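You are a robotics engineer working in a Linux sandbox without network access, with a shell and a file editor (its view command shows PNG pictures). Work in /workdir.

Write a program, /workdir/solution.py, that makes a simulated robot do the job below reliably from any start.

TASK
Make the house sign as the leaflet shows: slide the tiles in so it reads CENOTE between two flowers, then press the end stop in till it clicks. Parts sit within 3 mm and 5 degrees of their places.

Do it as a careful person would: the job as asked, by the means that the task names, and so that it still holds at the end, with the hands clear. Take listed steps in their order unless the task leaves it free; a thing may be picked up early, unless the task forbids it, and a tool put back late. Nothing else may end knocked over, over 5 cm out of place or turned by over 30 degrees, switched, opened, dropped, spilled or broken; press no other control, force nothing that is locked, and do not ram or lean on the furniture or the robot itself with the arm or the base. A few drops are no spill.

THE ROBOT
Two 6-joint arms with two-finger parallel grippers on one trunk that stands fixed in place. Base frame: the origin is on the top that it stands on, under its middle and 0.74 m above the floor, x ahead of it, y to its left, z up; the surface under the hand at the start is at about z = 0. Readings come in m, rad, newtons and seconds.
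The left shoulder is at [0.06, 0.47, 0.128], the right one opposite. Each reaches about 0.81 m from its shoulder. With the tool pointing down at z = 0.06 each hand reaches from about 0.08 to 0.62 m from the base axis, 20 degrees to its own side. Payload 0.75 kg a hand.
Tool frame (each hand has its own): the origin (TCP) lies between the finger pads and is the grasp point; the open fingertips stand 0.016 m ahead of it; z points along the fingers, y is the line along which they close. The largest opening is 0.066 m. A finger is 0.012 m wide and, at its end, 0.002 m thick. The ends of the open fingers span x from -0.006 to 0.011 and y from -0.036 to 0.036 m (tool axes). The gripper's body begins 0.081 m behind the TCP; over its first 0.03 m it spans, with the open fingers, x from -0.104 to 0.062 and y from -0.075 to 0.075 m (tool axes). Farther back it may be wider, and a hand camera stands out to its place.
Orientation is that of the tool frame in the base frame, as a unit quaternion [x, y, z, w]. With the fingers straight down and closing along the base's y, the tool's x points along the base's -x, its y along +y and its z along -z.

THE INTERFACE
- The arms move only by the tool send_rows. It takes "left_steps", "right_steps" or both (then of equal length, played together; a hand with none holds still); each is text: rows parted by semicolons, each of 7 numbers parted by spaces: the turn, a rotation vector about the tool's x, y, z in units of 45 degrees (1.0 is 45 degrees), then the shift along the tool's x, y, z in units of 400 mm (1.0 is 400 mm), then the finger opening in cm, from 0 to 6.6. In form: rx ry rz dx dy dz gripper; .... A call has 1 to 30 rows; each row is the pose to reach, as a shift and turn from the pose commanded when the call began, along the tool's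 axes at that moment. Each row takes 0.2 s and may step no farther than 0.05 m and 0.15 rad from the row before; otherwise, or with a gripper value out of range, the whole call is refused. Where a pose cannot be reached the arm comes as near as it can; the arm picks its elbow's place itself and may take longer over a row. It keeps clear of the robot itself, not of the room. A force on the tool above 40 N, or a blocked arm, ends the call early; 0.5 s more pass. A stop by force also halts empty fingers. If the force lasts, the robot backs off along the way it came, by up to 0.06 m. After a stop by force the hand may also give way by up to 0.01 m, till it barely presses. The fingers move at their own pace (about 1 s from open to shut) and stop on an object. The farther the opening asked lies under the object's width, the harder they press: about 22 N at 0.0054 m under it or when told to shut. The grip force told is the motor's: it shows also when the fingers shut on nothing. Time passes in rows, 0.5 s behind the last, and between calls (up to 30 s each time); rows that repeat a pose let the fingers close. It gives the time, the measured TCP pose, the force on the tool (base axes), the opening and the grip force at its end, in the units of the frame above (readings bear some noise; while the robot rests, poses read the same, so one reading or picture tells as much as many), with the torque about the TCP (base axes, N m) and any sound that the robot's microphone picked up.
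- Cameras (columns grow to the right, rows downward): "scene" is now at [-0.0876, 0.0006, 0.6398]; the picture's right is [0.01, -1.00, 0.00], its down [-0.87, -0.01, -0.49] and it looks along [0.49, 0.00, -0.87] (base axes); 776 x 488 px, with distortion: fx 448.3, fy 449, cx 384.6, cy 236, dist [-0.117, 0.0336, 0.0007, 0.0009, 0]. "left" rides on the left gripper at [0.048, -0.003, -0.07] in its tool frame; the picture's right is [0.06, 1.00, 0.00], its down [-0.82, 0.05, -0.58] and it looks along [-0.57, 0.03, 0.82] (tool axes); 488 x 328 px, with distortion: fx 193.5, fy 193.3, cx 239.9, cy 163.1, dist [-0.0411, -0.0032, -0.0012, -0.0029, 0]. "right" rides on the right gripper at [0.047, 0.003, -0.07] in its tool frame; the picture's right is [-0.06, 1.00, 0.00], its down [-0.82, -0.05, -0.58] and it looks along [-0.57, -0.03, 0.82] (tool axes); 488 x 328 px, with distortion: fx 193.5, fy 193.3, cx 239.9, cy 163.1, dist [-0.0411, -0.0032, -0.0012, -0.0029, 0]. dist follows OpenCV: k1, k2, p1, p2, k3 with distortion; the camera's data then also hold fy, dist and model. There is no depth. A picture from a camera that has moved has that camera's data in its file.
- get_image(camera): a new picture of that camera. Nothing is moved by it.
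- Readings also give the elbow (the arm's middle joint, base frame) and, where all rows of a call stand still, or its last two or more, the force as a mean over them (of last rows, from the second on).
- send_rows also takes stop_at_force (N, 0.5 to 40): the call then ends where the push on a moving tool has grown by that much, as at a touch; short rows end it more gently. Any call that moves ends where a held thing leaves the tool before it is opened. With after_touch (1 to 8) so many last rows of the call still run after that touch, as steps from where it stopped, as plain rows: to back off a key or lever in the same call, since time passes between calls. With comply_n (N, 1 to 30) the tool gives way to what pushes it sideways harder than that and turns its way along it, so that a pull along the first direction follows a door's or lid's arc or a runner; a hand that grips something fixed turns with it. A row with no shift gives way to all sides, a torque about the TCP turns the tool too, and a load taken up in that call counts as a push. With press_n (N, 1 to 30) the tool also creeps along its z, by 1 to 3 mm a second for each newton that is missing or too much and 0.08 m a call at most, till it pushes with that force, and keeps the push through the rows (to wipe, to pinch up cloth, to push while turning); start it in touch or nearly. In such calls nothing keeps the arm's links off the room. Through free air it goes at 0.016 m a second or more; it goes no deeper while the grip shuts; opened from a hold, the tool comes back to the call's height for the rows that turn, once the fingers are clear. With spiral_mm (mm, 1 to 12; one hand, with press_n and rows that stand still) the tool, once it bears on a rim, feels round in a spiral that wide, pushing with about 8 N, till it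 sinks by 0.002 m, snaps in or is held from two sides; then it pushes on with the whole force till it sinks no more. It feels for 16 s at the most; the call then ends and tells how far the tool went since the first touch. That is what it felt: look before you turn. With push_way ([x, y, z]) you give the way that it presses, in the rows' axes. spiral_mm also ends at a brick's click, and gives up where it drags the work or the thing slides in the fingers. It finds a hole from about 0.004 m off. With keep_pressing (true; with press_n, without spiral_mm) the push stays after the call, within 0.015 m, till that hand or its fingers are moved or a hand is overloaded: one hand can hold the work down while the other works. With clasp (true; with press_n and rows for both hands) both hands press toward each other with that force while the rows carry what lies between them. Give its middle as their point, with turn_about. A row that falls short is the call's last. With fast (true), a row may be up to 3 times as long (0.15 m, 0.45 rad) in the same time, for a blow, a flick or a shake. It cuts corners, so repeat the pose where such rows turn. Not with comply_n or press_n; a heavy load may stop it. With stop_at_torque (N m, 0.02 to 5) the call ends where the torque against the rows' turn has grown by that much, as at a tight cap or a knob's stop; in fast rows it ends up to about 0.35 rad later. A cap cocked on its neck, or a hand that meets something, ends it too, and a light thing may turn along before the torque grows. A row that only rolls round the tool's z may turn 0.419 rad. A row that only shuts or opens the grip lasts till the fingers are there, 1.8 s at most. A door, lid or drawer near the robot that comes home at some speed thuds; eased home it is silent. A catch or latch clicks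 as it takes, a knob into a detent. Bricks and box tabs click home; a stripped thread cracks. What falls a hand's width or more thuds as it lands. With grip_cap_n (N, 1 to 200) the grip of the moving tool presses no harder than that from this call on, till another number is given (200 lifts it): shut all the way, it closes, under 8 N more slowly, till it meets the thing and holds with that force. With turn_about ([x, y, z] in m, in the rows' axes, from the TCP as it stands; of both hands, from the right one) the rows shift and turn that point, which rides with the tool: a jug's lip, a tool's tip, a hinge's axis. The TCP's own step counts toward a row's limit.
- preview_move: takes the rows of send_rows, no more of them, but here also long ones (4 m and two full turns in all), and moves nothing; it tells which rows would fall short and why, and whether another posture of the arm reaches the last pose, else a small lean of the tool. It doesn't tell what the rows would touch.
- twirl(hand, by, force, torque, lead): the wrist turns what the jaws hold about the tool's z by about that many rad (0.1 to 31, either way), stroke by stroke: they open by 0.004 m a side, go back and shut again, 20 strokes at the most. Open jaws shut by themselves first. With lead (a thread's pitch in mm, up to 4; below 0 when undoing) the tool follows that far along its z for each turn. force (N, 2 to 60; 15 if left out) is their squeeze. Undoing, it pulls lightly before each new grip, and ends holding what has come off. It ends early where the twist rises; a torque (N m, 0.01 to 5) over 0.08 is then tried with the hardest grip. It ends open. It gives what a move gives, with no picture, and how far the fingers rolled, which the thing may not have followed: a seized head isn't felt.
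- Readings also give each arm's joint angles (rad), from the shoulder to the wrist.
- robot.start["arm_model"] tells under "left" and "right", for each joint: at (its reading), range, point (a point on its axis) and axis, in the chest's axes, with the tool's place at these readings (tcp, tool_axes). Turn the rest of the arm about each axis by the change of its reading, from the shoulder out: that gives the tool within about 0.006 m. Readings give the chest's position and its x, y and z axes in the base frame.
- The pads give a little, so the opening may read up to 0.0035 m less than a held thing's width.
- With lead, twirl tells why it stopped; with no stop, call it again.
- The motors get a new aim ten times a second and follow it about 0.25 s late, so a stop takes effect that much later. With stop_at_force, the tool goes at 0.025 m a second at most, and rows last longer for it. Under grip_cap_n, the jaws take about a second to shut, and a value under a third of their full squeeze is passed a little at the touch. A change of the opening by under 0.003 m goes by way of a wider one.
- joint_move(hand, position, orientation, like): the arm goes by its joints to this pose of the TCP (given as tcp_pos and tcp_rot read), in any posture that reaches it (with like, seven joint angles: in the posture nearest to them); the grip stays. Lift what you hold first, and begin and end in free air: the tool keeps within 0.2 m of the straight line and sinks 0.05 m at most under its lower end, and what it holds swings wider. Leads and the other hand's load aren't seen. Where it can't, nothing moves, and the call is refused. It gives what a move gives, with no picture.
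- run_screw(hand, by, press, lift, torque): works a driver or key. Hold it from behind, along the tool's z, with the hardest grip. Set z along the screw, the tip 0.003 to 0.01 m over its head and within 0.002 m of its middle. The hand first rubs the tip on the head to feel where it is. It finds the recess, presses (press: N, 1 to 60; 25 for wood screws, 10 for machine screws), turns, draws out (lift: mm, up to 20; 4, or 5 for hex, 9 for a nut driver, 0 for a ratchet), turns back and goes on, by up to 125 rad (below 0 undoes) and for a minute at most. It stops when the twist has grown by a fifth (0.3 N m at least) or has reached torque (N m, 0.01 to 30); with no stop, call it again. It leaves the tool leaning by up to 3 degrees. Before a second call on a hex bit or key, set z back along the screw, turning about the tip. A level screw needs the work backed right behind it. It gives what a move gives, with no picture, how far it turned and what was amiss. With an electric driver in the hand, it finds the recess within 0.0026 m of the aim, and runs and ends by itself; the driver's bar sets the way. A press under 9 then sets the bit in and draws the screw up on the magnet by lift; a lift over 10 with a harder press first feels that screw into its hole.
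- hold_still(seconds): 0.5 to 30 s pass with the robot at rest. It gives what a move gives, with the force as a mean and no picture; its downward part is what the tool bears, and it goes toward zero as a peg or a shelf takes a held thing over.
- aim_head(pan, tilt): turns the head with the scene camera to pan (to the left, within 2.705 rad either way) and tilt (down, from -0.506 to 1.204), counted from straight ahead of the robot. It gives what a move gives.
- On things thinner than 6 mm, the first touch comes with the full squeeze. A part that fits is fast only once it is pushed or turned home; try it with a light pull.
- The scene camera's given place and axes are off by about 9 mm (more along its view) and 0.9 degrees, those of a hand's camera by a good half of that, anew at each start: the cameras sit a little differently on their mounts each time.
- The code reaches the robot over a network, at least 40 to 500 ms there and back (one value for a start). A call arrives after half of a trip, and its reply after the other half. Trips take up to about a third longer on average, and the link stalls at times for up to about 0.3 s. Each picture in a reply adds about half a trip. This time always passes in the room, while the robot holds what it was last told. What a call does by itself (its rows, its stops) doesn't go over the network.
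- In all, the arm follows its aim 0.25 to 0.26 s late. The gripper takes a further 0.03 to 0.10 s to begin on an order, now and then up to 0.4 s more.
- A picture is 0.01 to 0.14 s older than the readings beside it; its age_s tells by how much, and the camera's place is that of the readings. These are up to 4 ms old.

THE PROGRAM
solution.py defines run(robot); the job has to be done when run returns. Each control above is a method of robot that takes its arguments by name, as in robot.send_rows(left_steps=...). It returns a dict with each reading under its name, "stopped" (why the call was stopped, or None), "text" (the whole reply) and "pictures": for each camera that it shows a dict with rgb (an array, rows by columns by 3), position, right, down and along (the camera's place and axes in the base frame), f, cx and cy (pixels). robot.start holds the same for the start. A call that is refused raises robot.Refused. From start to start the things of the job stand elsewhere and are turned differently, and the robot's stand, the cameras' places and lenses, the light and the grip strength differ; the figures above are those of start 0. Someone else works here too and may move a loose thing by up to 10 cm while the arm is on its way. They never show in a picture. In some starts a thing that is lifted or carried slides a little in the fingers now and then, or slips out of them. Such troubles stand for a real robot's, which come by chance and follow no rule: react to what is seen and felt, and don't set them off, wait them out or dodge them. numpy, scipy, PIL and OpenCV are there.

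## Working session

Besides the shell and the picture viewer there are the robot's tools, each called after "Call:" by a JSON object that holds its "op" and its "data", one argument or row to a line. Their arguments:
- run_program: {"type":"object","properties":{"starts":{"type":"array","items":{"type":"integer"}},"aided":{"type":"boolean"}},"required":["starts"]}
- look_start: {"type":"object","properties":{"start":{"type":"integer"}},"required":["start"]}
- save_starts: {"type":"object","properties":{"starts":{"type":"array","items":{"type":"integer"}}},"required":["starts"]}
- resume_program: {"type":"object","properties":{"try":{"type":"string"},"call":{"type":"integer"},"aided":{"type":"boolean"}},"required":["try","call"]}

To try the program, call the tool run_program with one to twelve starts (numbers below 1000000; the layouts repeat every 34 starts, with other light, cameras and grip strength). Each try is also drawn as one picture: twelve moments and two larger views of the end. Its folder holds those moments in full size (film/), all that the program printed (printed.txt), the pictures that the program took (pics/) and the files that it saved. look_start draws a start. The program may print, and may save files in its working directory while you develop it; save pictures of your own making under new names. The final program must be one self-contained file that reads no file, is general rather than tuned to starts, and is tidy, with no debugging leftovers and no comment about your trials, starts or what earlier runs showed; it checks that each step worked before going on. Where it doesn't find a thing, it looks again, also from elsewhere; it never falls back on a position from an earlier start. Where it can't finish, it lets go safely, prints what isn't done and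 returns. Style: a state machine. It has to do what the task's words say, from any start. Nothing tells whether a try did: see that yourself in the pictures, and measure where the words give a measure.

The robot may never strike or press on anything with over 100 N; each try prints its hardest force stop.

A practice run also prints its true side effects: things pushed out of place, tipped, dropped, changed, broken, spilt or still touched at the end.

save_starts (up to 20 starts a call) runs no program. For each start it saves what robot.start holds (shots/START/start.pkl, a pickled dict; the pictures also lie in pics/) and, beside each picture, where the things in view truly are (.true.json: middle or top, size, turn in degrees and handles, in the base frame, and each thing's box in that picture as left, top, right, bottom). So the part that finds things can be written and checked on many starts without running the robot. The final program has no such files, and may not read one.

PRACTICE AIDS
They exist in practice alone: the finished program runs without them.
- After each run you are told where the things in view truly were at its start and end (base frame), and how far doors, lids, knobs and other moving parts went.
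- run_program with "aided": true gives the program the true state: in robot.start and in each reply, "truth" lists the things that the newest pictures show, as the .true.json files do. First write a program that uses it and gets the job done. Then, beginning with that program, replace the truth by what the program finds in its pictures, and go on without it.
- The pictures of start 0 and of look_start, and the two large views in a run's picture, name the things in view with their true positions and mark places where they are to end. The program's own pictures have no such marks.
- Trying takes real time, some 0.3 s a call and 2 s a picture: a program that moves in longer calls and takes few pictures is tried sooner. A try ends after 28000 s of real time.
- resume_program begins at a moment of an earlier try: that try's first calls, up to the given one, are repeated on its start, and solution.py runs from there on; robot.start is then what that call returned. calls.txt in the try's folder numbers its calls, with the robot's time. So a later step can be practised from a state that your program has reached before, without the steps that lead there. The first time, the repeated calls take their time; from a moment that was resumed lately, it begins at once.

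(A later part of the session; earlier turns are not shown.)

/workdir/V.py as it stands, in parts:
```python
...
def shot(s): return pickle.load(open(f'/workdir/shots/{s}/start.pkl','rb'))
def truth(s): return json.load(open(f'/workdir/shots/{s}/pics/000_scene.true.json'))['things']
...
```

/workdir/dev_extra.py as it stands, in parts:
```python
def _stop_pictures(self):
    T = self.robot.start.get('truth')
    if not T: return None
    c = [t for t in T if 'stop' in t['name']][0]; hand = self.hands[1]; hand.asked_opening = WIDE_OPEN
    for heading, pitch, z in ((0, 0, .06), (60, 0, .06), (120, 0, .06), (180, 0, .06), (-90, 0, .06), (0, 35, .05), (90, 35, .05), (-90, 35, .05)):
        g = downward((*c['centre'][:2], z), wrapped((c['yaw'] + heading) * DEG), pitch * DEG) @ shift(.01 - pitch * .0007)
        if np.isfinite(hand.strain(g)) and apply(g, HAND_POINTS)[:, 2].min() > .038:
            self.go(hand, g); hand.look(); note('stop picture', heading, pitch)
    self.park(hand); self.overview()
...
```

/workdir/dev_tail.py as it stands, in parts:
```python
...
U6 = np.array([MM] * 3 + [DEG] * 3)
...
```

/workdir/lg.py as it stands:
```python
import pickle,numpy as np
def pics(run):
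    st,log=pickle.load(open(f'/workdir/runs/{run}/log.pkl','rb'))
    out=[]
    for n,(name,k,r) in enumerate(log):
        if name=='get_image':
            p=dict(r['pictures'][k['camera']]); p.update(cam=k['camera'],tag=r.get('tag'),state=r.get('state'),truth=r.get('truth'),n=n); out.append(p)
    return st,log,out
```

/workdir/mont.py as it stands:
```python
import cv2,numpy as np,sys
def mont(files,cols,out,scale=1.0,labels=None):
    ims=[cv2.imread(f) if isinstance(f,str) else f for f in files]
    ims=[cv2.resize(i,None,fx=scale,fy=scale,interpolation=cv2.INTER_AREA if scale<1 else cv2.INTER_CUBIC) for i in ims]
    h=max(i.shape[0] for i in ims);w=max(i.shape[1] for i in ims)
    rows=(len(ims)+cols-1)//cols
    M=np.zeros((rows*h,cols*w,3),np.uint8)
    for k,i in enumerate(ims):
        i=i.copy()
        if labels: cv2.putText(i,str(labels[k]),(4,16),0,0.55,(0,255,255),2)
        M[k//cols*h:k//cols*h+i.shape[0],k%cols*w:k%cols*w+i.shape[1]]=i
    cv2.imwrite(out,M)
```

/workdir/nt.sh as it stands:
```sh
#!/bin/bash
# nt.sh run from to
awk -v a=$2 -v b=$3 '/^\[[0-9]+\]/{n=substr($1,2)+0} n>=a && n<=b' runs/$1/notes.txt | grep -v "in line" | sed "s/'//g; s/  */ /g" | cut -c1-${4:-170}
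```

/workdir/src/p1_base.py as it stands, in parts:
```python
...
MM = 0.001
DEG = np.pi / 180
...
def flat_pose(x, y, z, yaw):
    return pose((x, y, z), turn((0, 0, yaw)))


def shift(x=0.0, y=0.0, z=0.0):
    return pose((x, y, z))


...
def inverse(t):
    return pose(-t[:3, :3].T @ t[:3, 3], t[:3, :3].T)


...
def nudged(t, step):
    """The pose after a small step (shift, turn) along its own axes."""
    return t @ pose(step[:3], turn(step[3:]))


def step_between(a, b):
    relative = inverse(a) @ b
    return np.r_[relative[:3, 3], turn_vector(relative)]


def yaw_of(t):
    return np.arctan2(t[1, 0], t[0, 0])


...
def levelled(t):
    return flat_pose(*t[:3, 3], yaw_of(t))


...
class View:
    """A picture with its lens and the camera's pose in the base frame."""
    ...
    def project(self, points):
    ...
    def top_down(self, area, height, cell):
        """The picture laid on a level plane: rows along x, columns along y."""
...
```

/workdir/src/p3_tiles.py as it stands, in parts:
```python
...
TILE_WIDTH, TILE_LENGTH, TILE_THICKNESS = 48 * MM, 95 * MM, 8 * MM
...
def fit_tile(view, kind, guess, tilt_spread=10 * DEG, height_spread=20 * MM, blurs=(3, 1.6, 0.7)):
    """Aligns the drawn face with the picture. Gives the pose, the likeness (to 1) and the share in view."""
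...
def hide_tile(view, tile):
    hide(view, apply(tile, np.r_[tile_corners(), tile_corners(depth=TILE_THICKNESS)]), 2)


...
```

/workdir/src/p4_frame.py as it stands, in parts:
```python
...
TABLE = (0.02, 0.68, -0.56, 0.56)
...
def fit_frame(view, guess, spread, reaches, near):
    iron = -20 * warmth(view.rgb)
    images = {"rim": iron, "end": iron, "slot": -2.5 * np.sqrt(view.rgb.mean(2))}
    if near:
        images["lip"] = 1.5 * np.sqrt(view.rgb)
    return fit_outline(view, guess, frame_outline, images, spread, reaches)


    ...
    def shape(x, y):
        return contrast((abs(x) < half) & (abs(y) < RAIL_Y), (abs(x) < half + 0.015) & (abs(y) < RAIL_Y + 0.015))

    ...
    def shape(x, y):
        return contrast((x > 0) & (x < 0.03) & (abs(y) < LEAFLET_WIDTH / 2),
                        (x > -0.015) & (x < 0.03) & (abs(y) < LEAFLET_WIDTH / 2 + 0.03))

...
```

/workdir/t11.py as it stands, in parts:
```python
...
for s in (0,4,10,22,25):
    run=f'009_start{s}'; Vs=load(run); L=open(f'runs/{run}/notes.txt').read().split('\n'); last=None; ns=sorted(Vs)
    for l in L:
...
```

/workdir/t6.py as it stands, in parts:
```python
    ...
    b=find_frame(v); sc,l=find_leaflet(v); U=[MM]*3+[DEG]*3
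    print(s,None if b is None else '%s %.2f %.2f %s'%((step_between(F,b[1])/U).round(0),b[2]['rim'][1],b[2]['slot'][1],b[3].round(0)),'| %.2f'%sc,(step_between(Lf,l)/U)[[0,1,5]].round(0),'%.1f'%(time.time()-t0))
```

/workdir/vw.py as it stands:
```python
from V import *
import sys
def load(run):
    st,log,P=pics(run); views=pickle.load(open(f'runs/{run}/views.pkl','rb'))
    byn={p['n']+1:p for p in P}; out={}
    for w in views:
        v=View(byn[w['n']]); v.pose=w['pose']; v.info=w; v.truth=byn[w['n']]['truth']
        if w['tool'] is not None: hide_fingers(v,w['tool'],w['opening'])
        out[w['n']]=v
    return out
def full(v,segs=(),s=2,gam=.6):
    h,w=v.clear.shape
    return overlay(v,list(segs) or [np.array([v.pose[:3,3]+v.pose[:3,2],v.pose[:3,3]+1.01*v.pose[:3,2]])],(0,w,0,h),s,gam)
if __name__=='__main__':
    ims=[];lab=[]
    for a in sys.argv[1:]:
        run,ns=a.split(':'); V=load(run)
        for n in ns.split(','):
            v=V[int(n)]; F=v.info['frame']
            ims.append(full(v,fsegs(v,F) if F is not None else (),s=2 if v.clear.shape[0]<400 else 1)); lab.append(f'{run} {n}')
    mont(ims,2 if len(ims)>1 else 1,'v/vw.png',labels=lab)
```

View /workdir/v/vw.png

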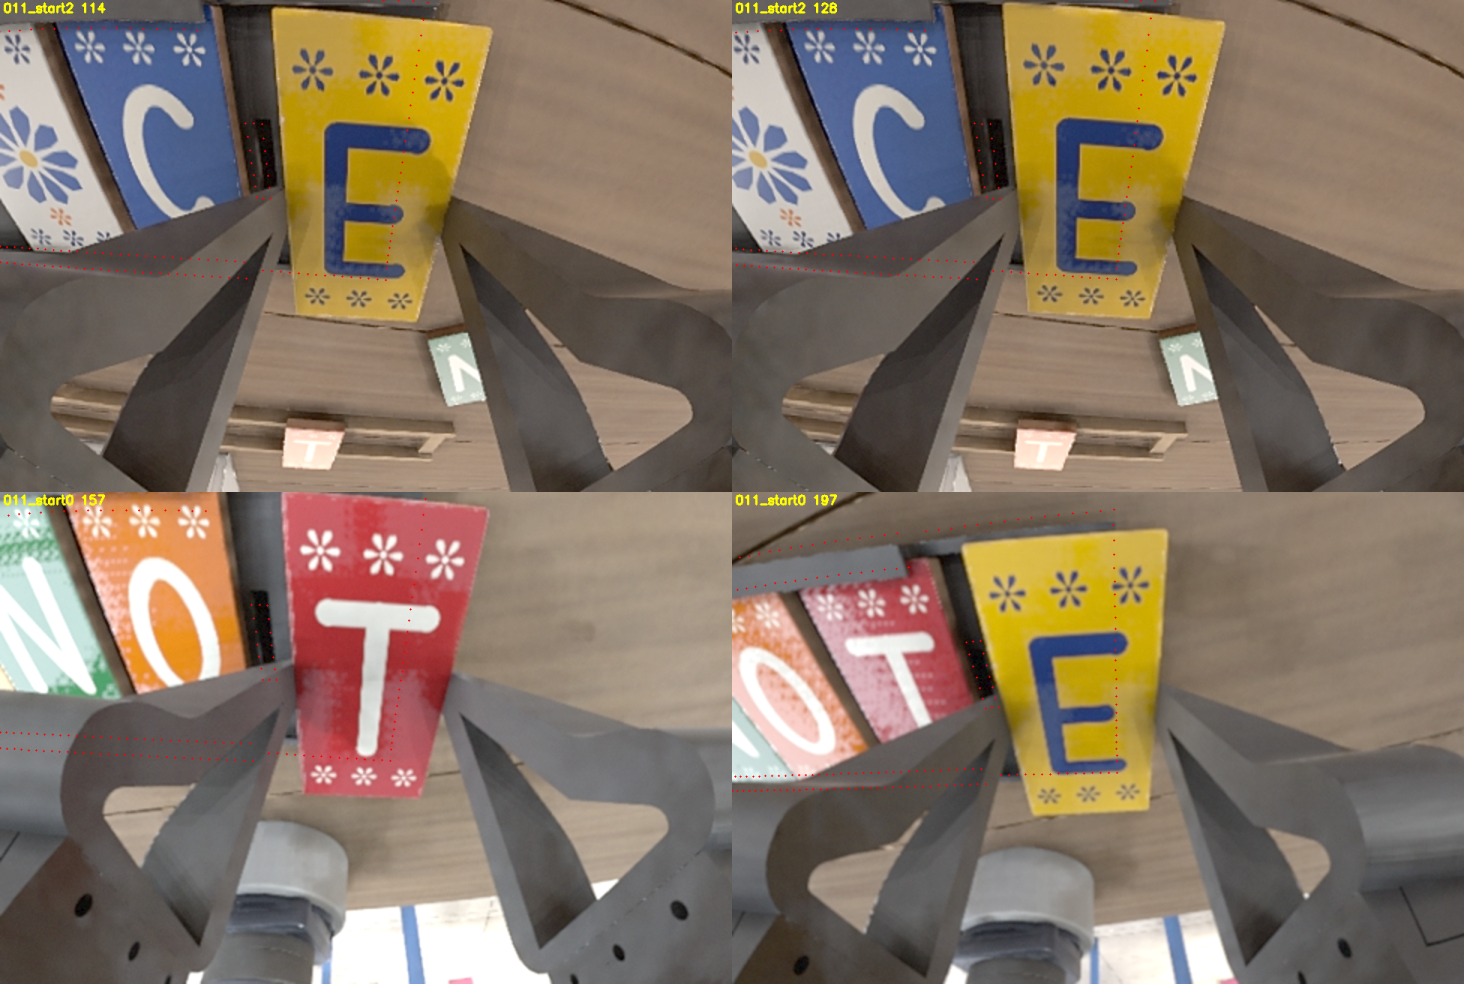

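```bash
cd /workdir && export OMP_NUM_THREADS=1 && cat > t12.py <<'EOF'
from vw import *
import re,copy
def rel_truth(v,kind_pose):
    T=v.truth; f=[t for t in T if 'frame' in t['name']]
    return T
run=sys.argv[1]; V=load(run)
print([ (t['name'],t.get('centre'),t.get('yaw')) for t in V[int(sys.argv[2])].truth])
print(V[int(sys.argv[2])].truth[0])
EOF
python t12.py 011_start2 114; ./nt.sh 011_start2 76 116
```

```text
[('iron sign frame', [0.202, -0.064, 0.01], 97.0), ('flower tile', [0.418, -0.167, 0.016], -91.0), ('letter tile', [0.197, 0.076, 0.014], 97.0), ('letter tile', [0.432, -0.316, 0.015], 88.0), ('letter tile', [0.322, 0.252, 0.004], -61.0), ('letter tile', [0.393, -0.099, 0.012], -86.0), ('letter tile', [0.455, 0.15, 0.016], 90.0), ('letter tile', [0.19, 0.146, 0.04], 97.0), ('flower tile', [0.204, 0.021, 0.014], 98.0), ('end stop', [0.3, -0.38, 0.017], -90.0)]
{'name': 'iron sign frame', 'centre': [0.202, -0.064, 0.01], 'size': [0.454, 0.133, 0.021], 'yaw': 97.0, 'tilt': 0, 'foot_top_z': [0.0, 0.021]}
[78] held 0.99 [-0.1 -0.97 -0.55 0.68 0.33 -0.22]
[78] frame {rim: (4, 0.75), end: (0, 0.0), slot: (21, 1.0), lip: (25, 1.0)} [ 0.9 -0.31 0.01 -0.05 0.01 -0.27]
[80] held 0.99 [-0. -0. -0.02 -0.05 -0.03 0. ]
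[80] refined [0.2 0.08 0.06 0. 0. 0.01]
[80] above [ 0.16 0.38 8.04 0.16 -0.04 0.17]
[81] down [-1.19 -0.3 0.57 -0.12 0.23 -0.23]
[84] held 0.99 [-0.25 -0. -0.27 0.67 0.6 -0.08]
[84] laid [-1.25 -0.34 0.6 0.55 0.82 -0.31] tip [41.13 0.59 1.55]
[84] == slide_tile 1 left 195.20
[85] shove 0.00 -1.61 0.05 [2.9, -8.7, 0.3]
[86] shove 0.33 -0.08 1.42 [0.0, -1.0, 0.3]
[88] shove 0.67 1.17 0.59 [3.1, -4.5, -0.4]
[89] shove 1.00 -0.35 0.92 [0.8, -2.9, -0.3]
[90] == push_tile 1 left 210.60
[91] frame {rim: (79, 0.95), end: (29, 1.0), slot: (32, 1.0), lip: (73, 0.78)} [-1.02 0.44 -0.27 -0.09 0.49 0.17]
[91] spot C 1.00 0.84 [-1.64 0.16 0.34 0.07 1.34 -0.23]
[91] in channel [-31.62 -0.18 0.61 0.07 1.34 -0.4 ]
[91] == fetch_tile 2 left 210.60
[91] plan E 3.50 left [ 37.42 -0. -176.07] False
[94] spot E 1.00 1.00 [-0.27 -5.62 6.51 0.57 -0.27 -0.35]
[95] grasp miss [-1.43 -1.08 4. ]
[96] grasp miss [-0.39 -1.17 0.8 ]
[98] gripped 47.00 29.80
[98] == lay_tile 2 left 227.80
[99] TEXT stopped in row 28 (left hand): the held thing left the tool; the commanded pose is now the measured one [stopped in row 28 (left hand): the held thing left the 
[99] TROUBLE the left arm stopped short (stopped in row 28 (left hand): the held thing left the tool; the commanded pose is now the measured one)
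[99] == recover 2 left 234.90
[103] == survey 2 left 240.20
[105] survey 2 [193.56 104.67 10.03 0. 0. 97.42] 
* [ 417.81 -166.7 19.28 11.6 -11.3 -90.16] 
O [392.12 -98.32 16.34 6.7 -6.99 -85.76] 
T [454.98 151.67 18.36 0.33 -0.59 90.28] 
E [224.74 124.61 23.61 -8.61 5.07 69.56] 
N [317.44 250.88 12.77 -0.53 -0.03 -60.31]
[105] == fetch_tile 2 left 244.40
[105] plan E 0.52 left [ -0. -0. -180.] False
[107] spot E 1.00 1.00 [-0.52 1.97 2.42 -0.73 1.31 -0.52]
[108] grasp miss [ 0.54 -0.41 -1.29]
[109] grasp miss [ 0.62 -1.3 -1.43]
[110] grasp miss [-0.12 -2.02 -1.05]
[112] gripped 47.30 30.30
[112] == lay_tile 2 left 262.80
[114] held 0.94 [-0.14 0.26 -0.09 -0.53 -0.43 -0.15]
[114] frame {rim: (0, 0.0), end: (0, 0.0), slot: (25, 0.44), lip: (24, 0.96)} [-2.7 1.94 -0.03 -0. -0. 0.14]
[114] TROUBLE the frame is not where it was
[114] == recover 2 left 266.60
[114] == put_back 2 left 266.60
```

```bash
cd /workdir && export OMP_NUM_THREADS=1 && cat > t12.py <<'EOF'
from vw import *
import re,copy
def vec(s): return np.array([float(x) for x in s.split()])*U6
for run in sys.argv[1:]:
    V=load(run); lines=open(f'runs/{run}/notes.txt').read().split('\n')
    mark=None; state=None; held={}
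    for l in lines:
        m=re.match(r'\[(\d+)\] (.*)',l)
        if not m: continue
        n,t=int(m[1]),m[2]
        if t.startswith('=='): state=t.split()[1]
        if t.startswith('in channel ['): mark=(V[n].info['kind'],nudged(shift(z=TILE_THICKNESS),vec(t[12:-1])))
        if t.startswith('held'): held[n]=vec(t[t.index('[')+1:-1])
        if t.startswith('frame') and state=='lay_tile' and mark:
            v=V[n]; F=v.info['frame']; tile=nudged(v.info['tool']@v.info['hold'],held[n]); hide_tile(v,tile)
            old=vec(t[t.rindex('[')+1:-1])
            rel=flat_pose(*mark[1][:2,3],TILE_THICKNESS,yaw_of(mark[1]))
            seen,lk,sh=fit_tile(v,mark[0],F@rel,0.5*DEG,2*MM)
            g=levelled(seen)@inverse(rel)
            f,s=fit_frame(v,g,[1*MM]*3+[.3*DEG]*3,(3,2,2),True)
            print(run[4:],n,mark[0],'%.2f %.2f'%(lk,sh),'mark',(step_between(F,g)/U6)[[0,1,2,5]],'ref',(step_between(g,f)/U6)[[0,1,2,5]],'old',((old-step_between(F,f))/U6)[[0,1,2,5]])
EOF
(python t12.py 011_start{0,2,10,12} > o1.txt &  python t12.py 011_start{15,17,25,30} > o2.txt; wait; cat o1.txt o2.txt)
```

```text
start0 64 * 0.87 0.55 mark [1.57 2.77 1.23 0.32] ref [ 0.55  0.63 -0.75 -0.07] old [-8.86 -0.05 -1.77  0.07]
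start0 88 C 0.95 0.59 mark [0.62 0.17 0.69 0.5 ] ref [-0.02 -0.25 -0.13 -0.3 ] old [ 2.04 -0.14 -0.48 -0.13]
start0 110 E 0.94 0.55 mark [ 0.81  0.72 -0.1   0.62] ref [ 0.72 -0.17 -0.11 -0.34] old [-3.47 -0.2   0.48 -0.31]
start0 134 N 0.99 0.71 mark [ 0.98 -3.39  1.98 -0.35] ref [ 0.46 -0.11 -0.44  0.09] old [-0.2   0.07 -0.91  0.09]
start0 157 O 0.98 0.62 mark [ 0.1   4.4  -0.53  0.14] ref [ 0.18  0.3  -0.39  0.04] old [  0.32 -11.34   0.93   0.41]
start0 172 O 0.97 0.62 mark [-2.62  2.33 -1.52  0.06] ref [ 0.19  0.21 -0.32  0.06] old [0.41 0.1  0.59 0.15]
start0 197 T 0.97 0.61 mark [ 0.16 -2.61  3.16 -0.04] ref [-0.19 -0.08 -0.15 -0.07] old [-4.21 -0.04 -1.42 -0.04]
start0 211 T 0.96 0.67 mark [-4.41 -0.25  0.41  0.17] ref [ 0.07 -0.16 -0.25 -0.17] old [-4.11 -0.05 -0.32 -0.17]
start0 231 E 0.94 0.75 mark [ 2.25 -2.11 -0.4  -0.03] ref [ 0.86 -0.38 -0.09 -0.03] old [ 0.32 -0.04  0.95 -0.07]
start2 78 * 0.87 0.65 mark [ 0.94 -0.12  2.33  0.09] ref [ 0.53  0.05 -0.69 -0.01] old [-0.56 -0.24 -1.62 -0.34]
start2 114 C 1.00 0.69 mark [2.74 2.12 1.69 0.41] ref [ 1.21 -0.08 -0.45 -0.1 ] old [-6.65 -0.11 -1.27 -0.17]
start2 128 C 0.99 0.69 mark [3.64 2.24 1.86 0.13] ref [ 1.22 -0.05 -0.46 -0.05] old [-6.76 -0.02 -1.43 -0.07]
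start2 143 C 1.00 0.70 mark [4.05 2.45 2.07 0.35] ref [ 1.31 -0.03 -0.36 -0.04] old [-6.94 -0.16 -1.78 -0.23]
start2 155 C 0.99 0.69 mark [4.02 2.33 2.11 0.41] ref [ 1.26 -0.07 -0.55 -0.04] old [-6.9  -0.16 -1.56 -0.37]
start2 166 C 0.99 0.67 mark [3.9  2.35 1.44 0.38] ref [ 1.48 -0.05 -0.46 -0.1 ] old [-6.81 -0.17 -1.18 -0.26]
start10 99 * 0.89 0.63 mark [ 0.44 -1.14 -0.02  0.2 ] ref [ 0.43  0.34 -0.86 -0.17] old [ 0.64 -0.04 -0.36 -0.03]
start10 124 C 0.99 0.57 mark [-1.27  0.25 -0.82  0.26] ref [ 0.7   0.35 -0.03 -0.06] old [ 0.91 -0.09  0.24 -0.04]
start10 149 E 0.95 0.61 mark [ 0.14  1.05 -1.29  0.21] ref [ 1.   -0.22 -0.3  -0.19] old [ 0.61 -0.05  0.77 -0.17]
start10 193 N 1.00 0.64 mark [-1.19  1.01 -1.69  0.09] ref [-0.08  0.29  0.27 -0.09] old [ 1.9  -7.19  1.07  0.58]
start10 211 N 0.99 0.63 mark [ 2.17  0.17 -1.52  0.09] ref [ 0.91  0.72 -0.19 -0.02] old [1.05 0.16 1.85 0.3 ]
start10 235 O 0.99 0.64 mark [-0.04  0.66 -0.72  0.04] ref [ 0.42  0.16  0.05 -0.06] old [ 0.15 -0.05  0.45 -0.12]
start10 276 T 0.99 0.62 mark [-0.15  1.05 -1.31  0.07] ref [ 0.49  0.12 -0.29  0.04] old [0.8  0.12 1.94 0.33]
start10 318 E 0.91 0.63 mark [-0.01  0.85 -0.22 -0.12] ref [ 0.53  0.03 -0.43  0.12] old [0.19 0.11 0.32 0.26]
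start12 65 * 0.80 0.78 mark [-0.08 -3.15  1.7   0.08] ref [ 0.81  0.51 -0.64 -0.05] old [-0.22  0.22 -0.64  0.08]
start12 84 C 0.99 0.69 mark [ 0.59  1.61 -0.75  0.07] ref [-1.06  0.51  0.03 -0.  ] old [-0.1   0.01 -0.12 -0.  ]
start12 123 E 0.90 0.69 mark [-0.46 -1.44  0.24  0.11] ref [ 1.18 -0.29 -0.5  -0.02] old [ 0.15 -0.06  0.22 -0.08]
start12 142 N 0.99 0.69 mark [-0.72  0.81 -1.5  -0.16] ref [ 1.14  0.45 -0.25  0.09] old [-2.79  0.06  0.8   0.12]
start12 186 O 0.96 0.70 mark [-0.04 -1.5   0.68 -0.05] ref [ 0.32 -0.49 -0.36 -0.1 ] old [ 0.09 -0.08 -0.14 -0.08]
start12 205 T 0.99 0.69 mark [ 0.14  1.35 -0.81  0.05] ref [-1.49  0.25  0.22  0.09] old [-0.22  0.04 -0.35  0.03]
start12 226 E 0.93 0.67 mark [0.49 0.47 0.2  0.26] ref [ 0.48  0.06 -0.32  0.06] old [ 0.08  0.03 -0.15  0.01]
start15 70 * 0.87 0.68 mark [0.08 0.27 0.13 0.22] ref [ 0.11 -0.05 -0.6  -0.08] old [-0.1   0.04 -0.5  -0.08]
start15 92 C 0.99 0.67 mark [-0.97  1.2  -0.53  0.04] ref [ 0.72  0.43 -0.44  0.03] old [ 0.18  0.01 -0.11  0.01]
start15 116 E 0.93 0.70 mark [-0.45 -1.46  0.72 -0.14] ref [ 0.89 -0.34 -0.85 -0.09] old [-0.   -0.02 -0.27 -0.02]
start15 139 N 1.00 0.67 mark [ 0.52 -0.02  0.16 -0.24] ref [ 0.38  0.11 -1.12  0.15] old [-3.63  0.09 -0.62  0.01]
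start15 160 O 0.99 0.70 mark [-0.91  1.7   0.64  0.19] ref [ 0.47  0.73 -0.16 -0.03] old [-0.07  0.01 -0.21 -0.2 ]
start15 184 T 0.99 0.71 mark [ 0.19 -1.43 -0.96 -0.04] ref [ 0.48 -0.34 -0.53 -0.17] old [ 0.01 -0.   -0.09 -0.03]
start15 208 E 0.92 0.70 mark [-0.17  0.01 -0.37  0.2 ] ref [ 0.31  0.13 -0.23 -0.11] old [-3.02  0.06 -0.29 -0.01]
start17 77 * 0.87 0.65 mark [0.74 0.24 0.33 0.14] ref [ 0.4   0.01 -0.36 -0.11] old [ 0.26 -0.02 -0.3  -0.03]
start17 98 C 0.95 0.67 mark [-0.74  1.29 -0.08 -0.13] ref [ 1.39  0.31 -0.54  0.03] old [-4.36 -0.08  0.8   0.03]
start17 136 E 0.94 0.69 mark [ 0.99 -0.55 -0.85  0.41] ref [ 0.7  -0.29 -0.4  -0.19] old [ 0.3  -0.23  0.85 -0.28]
start17 156 N 0.99 0.65 mark [0.71 0.03 0.07 0.04] ref [ 0.45 -0.11 -0.31  0.02] old [ 0.1   0.01 -0.13  0.01]
start17 191 O 0.99 0.66 mark [-0.45  0.25 -1.36 -0.11] ref [ 0.99 -0.07 -0.34  0.12] old [0.43 0.07 1.26 0.09]
start17 220 T 0.97 0.61 mark [ 2.16  3.11 -2.45  0.04] ref [ 0.04  0.21 -0.37 -0.25] old [-0.89 -0.45  1.74 -0.19]
start17 239 E 0.93 0.69 mark [ 0.8  -1.02 -0.49  0.23] ref [ 0.63 -0.19 -0.38 -0.17] old [ 0.27 -0.19  0.37 -0.22]
start25 79 * 0.86 0.67 mark [ 0.47 -2.66  0.54 -0.  ] ref [ 0.34  0.38 -1.08  0.01] old [-0.34  0.   -1.04  0.12]
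start25 115 C 1.00 0.63 mark [-0.87  2.06 -0.44  0.1 ] ref [ 0.7   0.28  0.2  -0.08] old [ 0.31 -0.03  0.47 -0.04]
start25 135 E 0.93 0.57 mark [ 0.18 -0.96 -0.29 -0.05] ref [ 0.44 -0.04 -0.57  0.09] old [-3.33 -0.01  0.05  0.04]
start25 173 N 1.00 0.63 mark [-0.67  0.41 -1.6  -0.02] ref [ 0.95  0.38 -0.03 -0.08] old [0.72 0.25 1.4  0.33]
start25 192 O 0.99 0.62 mark [-0.15  0.16 -0.93  0.25] ref [ 0.76 -0.08 -0.1  -0.11] old [ 0.6  -0.06  0.76 -0.09]
start25 212 T 0.99 0.52 mark [ 0.07 -0.58 -0.87  0.25] ref [ 0.08 -0.11 -0.19 -0.04] old [-1.74  0.05 -0.22 -0.12]
start25 252 E 0.94 0.64 mark [ 0.51  1.24  0.14 -0.27] ref [ 0.24  0.15 -0.25  0.08] old [0.08 0.09 0.13 0.16]
start30 95 * 0.86 0.63 mark [ 1.21 -0.21 -0.01  0.21] ref [ 0.19  0.19 -0.34 -0.08] old [-0.07 -0.02 -0.3  -0.02]
start30 114 C 0.98 0.67 mark [-0.26  0.35 -1.47  0.18] ref [ 0.66  0.64 -0.02  0.12] old [ 0.3  -0.    0.75  0.05]
start30 151 E 0.93 0.66 mark [-0.05 -0.67 -1.71  0.24] ref [ 0.69 -0.37 -0.07  0.07] old [ 0.5  -0.13  1.26 -0.13]
start30 171 N 0.99 0.67 mark [ 0.07 -0.04 -0.12  0.1 ] ref [ 0.31  0.06 -0.26  0.05] old [ 1.11 -0.02 -0.02 -0.  ]
start30 211 O 0.97 0.64 mark [-0.08 -0.1  -0.96  0.24] ref [ 0.48  0.11  0.06 -0.03] old [ 0.15 -0.01  0.23 -0.01]
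start30 234 T 0.99 0.57 mark [-0.72  0.97 -0.34  0.17] ref [ 0.55  0.41 -0.06  0.04] old [0.52 0.03 0.2  0.11]
start30 254 E 0.93 0.64 mark [ 0.35 -0.4  -1.53  0.31] ref [ 1.16 -0.28 -0.31 -0.03] old [-6.3  -0.14  1.12 -0.12]
```

```bash
cd /workdir && export OMP_NUM_THREADS=1 && for r in 009_start4 009_start22 011_start0 011_start12 011_start10 011_start17 011_start25 011_start30 011_start15; do echo $r $(grep "stop picture" runs/$r/notes.txt | sed 's/stop picture//' | tr '\n' ';'); done; cat > t13.py <<'EOF'
from vw import *
ims=[];lab=[]
for a in sys.argv[1:]:
    run,ns=a.split(':'); V=load(run)
    ks=[int(l[1:l.index(']')]) for l in open(f'runs/{run}/notes.txt') if 'stop picture' in l]
    for i in ns.split(','):
        v=V[ks[int(i)]]; t=[t for t in v.truth if 'stop' in t['name']][0]
        if i=='0': print(run,t,[t['name'] for t in v.truth])
        c=v.project(np.array(t['centre'])).astype(int); x0=int(np.clip(c[0]-85,0,488-170)); y0=int(np.clip(c[1]-70,0,328-140))
        im=v.rgb[y0:y0+140,x0:x0+170,::-1]; ims.append(cv2.resize((255*np.clip(im/240.,0,1)**.8).astype(np.uint8),None,fx=2.1,fy=2.1,interpolation=cv2.INTER_CUBIC)); lab.append(f'{run[4:]} {ks[int(i)]}')
mont(ims,4,'v/vw.png',labels=lab)
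EOF
python t13.py 011_start0:0,1,2,4 011_start15:0,1,2,4 011_start10:0,1,2,4 011_start30:0,1,2,4
```

```text
009_start4 [241] 0 0;[243] 60 0;[245] 120 0;[247] 180 0;[250] -90 0;[252] 0 35;[254] 90 35;[257] -90 35;
009_start22 [268] 0 0;[270] 60 0;[272] 120 0;[274] 180 0;[277] -90 0;[279] 0 35;[281] 90 35;[284] -90 35;
011_start0 [257] 0 0;[259] 60 0;[261] 120 0;[263] 180 0;[265] -90 0;[268] 0 35;[270] 90 35;[273] -90 35;
011_start12 [252] 0 0;[254] 60 0;[256] 120 0;[258] 180 0;[260] -90 0;[263] 0 35;[265] 90 35;
011_start10 [361] 0 0;[364] 60 0;[366] 120 0;[368] 180 0;[370] -90 0;[372] 0 35;[375] 90 35;[378] -90 35;
011_start17 [263] 0 0;[265] 60 0;[267] 120 0;[269] 180 0;[271] -90 0;[274] 0 35;[276] 90 35;[279] -90 35;
011_start25 [278] 0 0;[280] 60 0;[282] 120 0;[285] 180 0;[287] -90 0;[289] 0 35;[291] 90 35;[294] -90 35;
011_start30 [277] 0 0;[279] 60 0;[282] 120 0;[284] 180 0;[286] -90 0;[288] 0 35;
011_start15 [235] 0 0;[237] 60 0;[240] 120 0;[242] 180 0;[244] -90 0;[246] 0 35;[249] 90 35;[252] -90 35;
011_start0 {'name': 'end stop', 'centre': [0.25, -0.33, 0.017], 'size': [0.014, 0.048, 0.026], 'yaw': -90.0, 'tilt': 0, 'foot_top_z': [0.004, 0.03]} ['iron sign frame', 'flower tile', 'letter tile', 'letter tile', 'letter tile', 'letter tile', 'letter tile', 'letter tile', 'flower tile', 'end stop', 'leaflet']
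011_start15 {'name': 'end stop', 'centre': [0.341, -0.49, 0.013], 'size': [0.014, 0.048, 0.026], 'yaw': 105.0, 'tilt': 0, 'foot_top_z': [0.0, 0.026]} ['iron sign frame', 'flower tile', 'letter tile', 'letter tile', 'letter tile', 'letter tile', 'letter tile', 'letter tile', 'flower tile', 'end stop']
011_start10 {'name': 'end stop', 'centre': [0.355, -0.391, 0.007], 'size': [0.014, 0.048, 0.026], 'yaw': 158.0, 'tilt': 90, 'foot_top_z': [0.0, 0.014]} ['iron sign frame', 'flower tile', 'letter tile', 'letter tile', 'letter tile', 'letter tile', 'letter tile', 'letter tile', 'flower tile', 'end stop']
011_start30 {'name': 'end stop', 'centre': [0.307, -0.358, 0.007], 'size': [0.014, 0.048, 0.026], 'yaw': 108.0, 'tilt': 90, 'foot_top_z': [0.0, 0.014]} ['iron sign frame', 'flower tile', 'letter tile', 'letter tile', 'letter tile', 'letter tile', 'letter tile', 'letter tile', 'flower tile', 'end stop', 'leaflet']
```

View /workdir/v/vw.png

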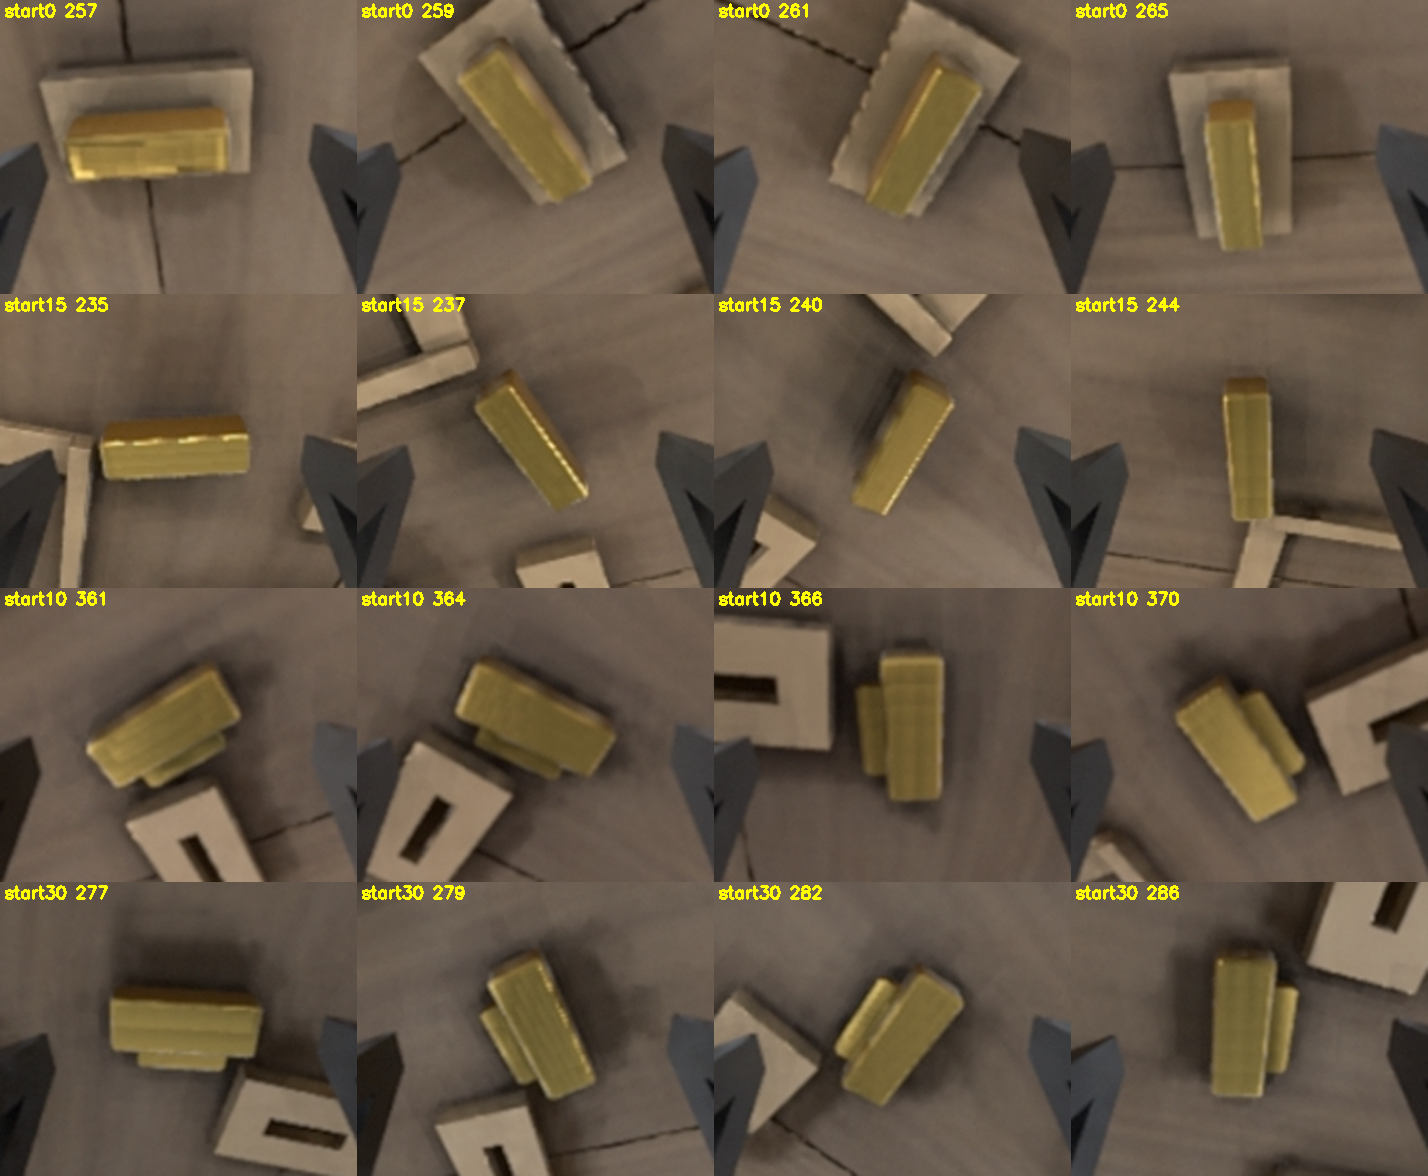

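```bash
cd /workdir && export OMP_NUM_THREADS=1 && cat > t14.py <<'EOF'
from vw import *
import pickle
data=[]
for run in '009_start4 009_start22 011_start0 011_start12 011_start10 011_start17 011_start25 011_start30 011_start15'.split():
    V=load(run)
    ks=[int(l[1:l.index(']')]) for l in open(f'runs/{run}/notes.txt') if 'stop picture' in l]
    for k in ks+[max(V)]:
        v=V[k]; t=[t for t in v.truth if 'stop' in t['name']]
        if t: data.append((run,k,dict(v.__dict__),t[0]))
pickle.dump(data,open('stops.pkl','wb')); print(len(data))
EOF
python t14.py; cat > t15.py <<'EOF'
from V import *
import sys
data=pickle.load(open('stops.pkl','rb'))
def mk(d):
    v=View.__new__(View); v.__dict__.update(d); return v
if __name__=='__main__':
    ims=[];lab=[]
    for run,k,d,t in data[::5]:
        v=mk(d); r,g,b=np.moveaxis(v.rgb,2,0)
        y=np.log((np.minimum(r,g)+8)/(b+8)); 
        c=v.project(np.array(t['centre'])).astype(int); x0=int(np.clip(c[0]-70,0,v.rgb.shape[1]-140)); y0=int(np.clip(c[1]-60,0,v.rgb.shape[0]-120))
        yy=y[y0:y0+120,x0:x0+140]; print(run,k,np.percentile(yy,[5,50,80,90,95,99]))
        im=np.hstack([(255*np.clip(v.rgb[y0:y0+120,x0:x0+140,::-1]/240,0,1)**.8).astype(np.uint8),cv2.applyColorMap((np.clip(yy/1.3,0,1)*255).astype(np.uint8),cv2.COLORMAP_TURBO)])
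        ims.append(cv2.resize(im,None,fx=1.25,fy=1.25)); lab.append(f'{run[4:]} {k}')
    mont(ims,4,'v/vw.png',labels=lab)
EOF
python t15.py
```

```text
78
009_start4 241 [0.13 0.17 0.24 0.66 0.71 0.99]
009_start4 252 [0.12 0.17 0.69 1.01 1.08 1.18]
009_start22 270 [0.24 0.28 0.34 0.75 0.79 0.91]
009_start22 281 [0.24 0.29 0.73 0.77 0.78 0.83]
011_start0 261 [0.17 0.21 0.31 0.53 0.68 0.72]
011_start0 273 [0.17 0.25 0.34 0.63 0.79 1.16]
011_start12 258 [0.25 0.3  0.43 0.78 0.84 1.1 ]
011_start10 361 [0.13 0.17 0.25 0.62 0.68 0.72]
011_start10 372 [0.13 0.23 0.67 0.69 0.72 0.86]
011_start17 265 [0.13 0.18 0.24 0.64 0.67 0.71]
011_start17 276 [0.14 0.2  0.65 0.68 0.69 0.74]
011_start25 282 [0.18 0.24 0.31 0.64 0.76 0.82]
011_start25 294 [0.17 0.25 0.74 0.78 0.8  0.86]
011_start30 284 [0.11 0.15 0.22 0.63 0.67 0.74]
011_start15 237 [0.16 0.22 0.27 0.39 0.72 0.8 ]
011_start15 249 [0.17 0.21 0.34 0.72 0.83 1.2 ]
```

View /workdir/v/vw.png

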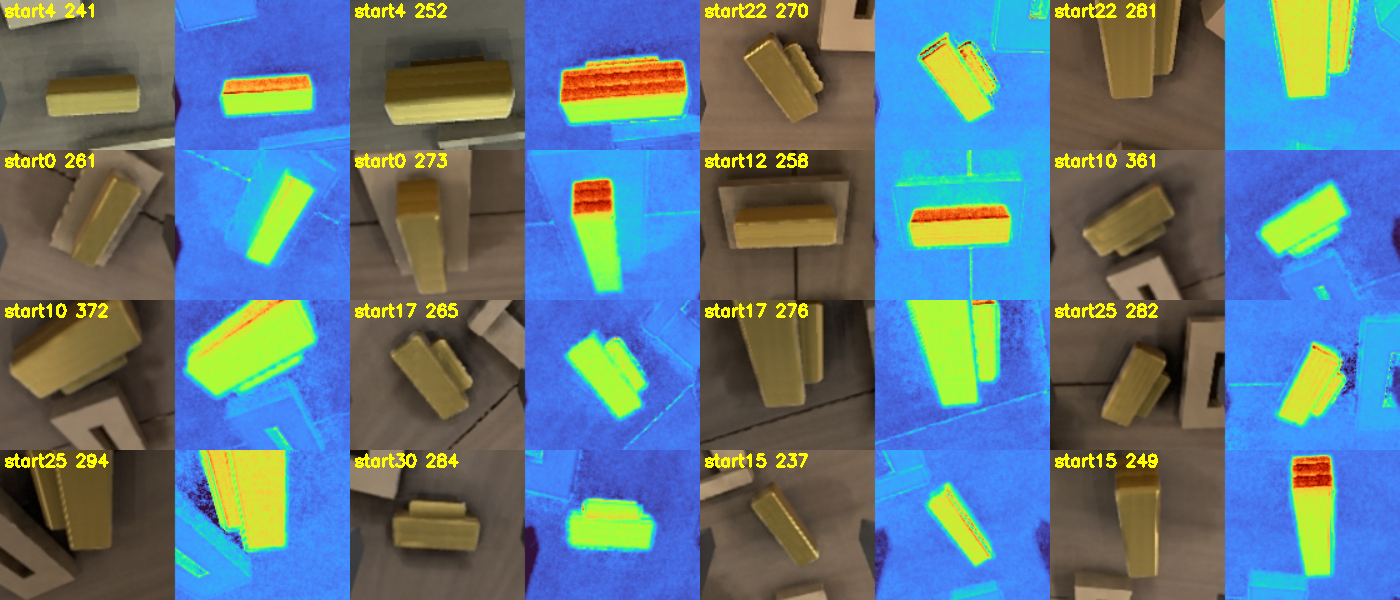

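```bash
cd /workdir && export OMP_NUM_THREADS=1 && cat > t16.py <<'EOF'
from V import *
ims=[];lab=[]
def Y(rgb): return np.log((np.minimum(rgb[...,0],rgb[...,1])+8)/(rgb[...,2]+8))
for s in range(40):
    st=shot(s); v=View(st['pictures']['scene']); t=[t for t in truth(s) if 'stop' in t['name']]
    if not t: print(s,'none'); continue
    t=t[0]; y=Y(v.rgb); p,c,cl=v.top_down(TABLE,0,.01); w=np.median(Y(c)[cl])
    b=t.get('box'); c=v.project(np.array(t['centre'])).astype(int)
    x0=int(np.clip(c[0]-35,0,776-70)); y0=int(np.clip(c[1]-30,0,488-60)); yy=y[y0:y0+60,x0:x0+70]
    hs=[np.median(Y(View(st['pictures'][k]).rgb)[:150]) for k in ('left','right')]
    print(s,'%.2f'%w,'brass %.2f'%(np.sort(yy.ravel())[-120]-w),np.array(hs),t['centre'],t['yaw'],t['tilt'],c)
    im=np.vstack([(255*np.clip(v.rgb[y0:y0+60,x0:x0+70,::-1]/240,0,1)**.8).astype(np.uint8),cv2.applyColorMap((np.clip((yy-w+.2)/1.1,0,1)*255).astype(np.uint8),cv2.COLORMAP_TURBO)])
    ims.append(cv2.resize(im,None,fx=2,fy=2)); lab.append(s)
mont(ims,10,'v/vw.png',labels=lab)
EOF
python t16.py
```

```text
0 0.19 brass 0.55 [0.16 0.18] [0.25, -0.33, 0.017] -90.0 0 [591 245]
1 0.20 brass 0.51 [0.16 0.21] [0.25, -0.33, 0.017] -90.0 0 [576 224]
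2 0.25 brass 0.49 [0.23 0.22] [0.3, -0.38, 0.017] -90.0 0 [536 269]
3 0.20 brass 0.44 [0.19 0.19] [0.25, -0.33, 0.017] -90.0 0 [492 208]
4 0.24 brass 0.93 [0.24 0.16] [0.323, -0.415, 0.013] -7.0 0 [529 195]
5 0.18 brass 0.95 [0.16 0.2 ] [0.265, -0.326, 0.013] 30.0 0 [543 184]
6 0.24 brass 0.51 [0.25 0.27] [0.25, -0.38, 0.017] -90.0 0 [494 173]
7 0.24 brass 1.01 [0.27 0.23] [0.37, -0.387, 0.013] 20.0 0 [528 194]
8 0.11 brass 0.52 [0.13 0.12] [0.302, -0.27, 0.015] -76.0 7 [604 249]
9 0.20 brass 0.60 [0.17 0.16] [0.195, -0.362, 0.013] 162.0 0 [551 214]
10 0.22 brass 0.66 [0.18 0.16] [0.355, -0.391, 0.007] 158.0 90 [554 181]
11 0.20 brass 0.51 [0.18 0.18] [0.303, -0.483, 0.013] -38.0 0 [551 181]
12 0.21 brass 0.65 [0.25 0.27] [0.25, -0.43, 0.017] -90.0 0 [548 207]
13 0.16 brass 0.58 [0.22 0.2 ] [0.3, -0.38, 0.017] -90.0 0 [593 208]
14 0.25 brass 0.34 [0.23 0.24] [0.37, -0.447, 0.013] 60.0 0 [551 175]
15 0.18 brass 0.65 [0.18 0.2 ] [0.341, -0.49, 0.013] 105.0 0 [603 182]
16 0.23 brass 0.75 [0.21 0.21] [0.296, -0.334, 0.013] 40.0 0 [610 247]
17 0.14 brass 0.88 [0.14 0.16] [0.324, -0.359, 0.007] -108.0 90 [597 266]
18 0.12 brass 0.57 [0.12 0.12] [0.3, -0.38, 0.017] -90.0 0 [632 190]
19 0.14 brass 0.52 [0.11 0.14] [0.3, -0.38, 0.017] -90.0 0 [484 196]
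20 0.21 brass 0.50 [0.24 0.25] [0.323, -0.312, 0.013] -95.0 0 [524 167]
21 0.15 brass 0.53 [0.15 0.15] [0.25, -0.28, 0.017] -90.0 0 [579 307]
22 0.28 brass 0.52 [0.24 0.26] [0.349, -0.412, 0.007] -55.0 90 [597 233]
23 0.26 brass 0.47 [0.22 0.23] [0.194, -0.332, 0.013] 30.0 0 [538 261]
24 0.17 brass 0.87 [0.2 0.2] [0.253, -0.356, 0.015] 100.0 7 [483 149]
25 0.23 brass 0.50 [0.21 0.22] [0.244, -0.386, 0.007] 62.0 90 [514 185]
26 0.21 brass 0.53 [0.21 0.22] [0.383, -0.414, 0.013] -132.0 0 [554 181]
27 0.21 brass 0.93 [0.24 0.21] [0.398, -0.42, 0.013] -72.0 0 [556 134]
28 0.19 brass 0.51 [0.2  0.21] [0.311, -0.392, 0.013] -102.0 0 [567 263]
29 0.16 brass 0.74 [0.2  0.21] [0.246, -0.487, 0.014] -64.0 7 [569 159]
30 0.17 brass 0.65 [0.19 0.14] [0.307, -0.358, 0.007] 108.0 90 [574 220]
31 0.24 brass 0.55 [0.23 0.26] [0.226, -0.221, 0.013] -176.0 0 [547 242]
32 0.12 brass 0.67 [0.15 0.12] [0.336, -0.301, 0.013] -29.0 0 [527 137]
33 0.16 brass 0.59 [0.09 0.14] [0.319, -0.388, 0.013] 145.0 0 [558 148]
34 0.20 brass 0.51 [0.18 0.19] [0.25, -0.33, 0.017] -90.0 0 [579 261]
35 0.20 brass 0.52 [0.19 0.18] [0.25, -0.33, 0.017] -90.0 0 [589 265]
36 0.21 brass 0.51 [0.19 0.17] [0.3, -0.38, 0.017] -90.0 0 [510 125]
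37 0.22 brass 0.53 [0.17 0.21] [0.25, -0.33, 0.017] -90.0 0 [561 255]
38 0.12 brass 0.85 [0.13 0.13] [0.323, -0.415, 0.013] -7.0 0 [572 169]
39 0.26 brass 0.84 [0.23 0.23] [0.265, -0.326, 0.013] 30.0 0 [569 231]
```

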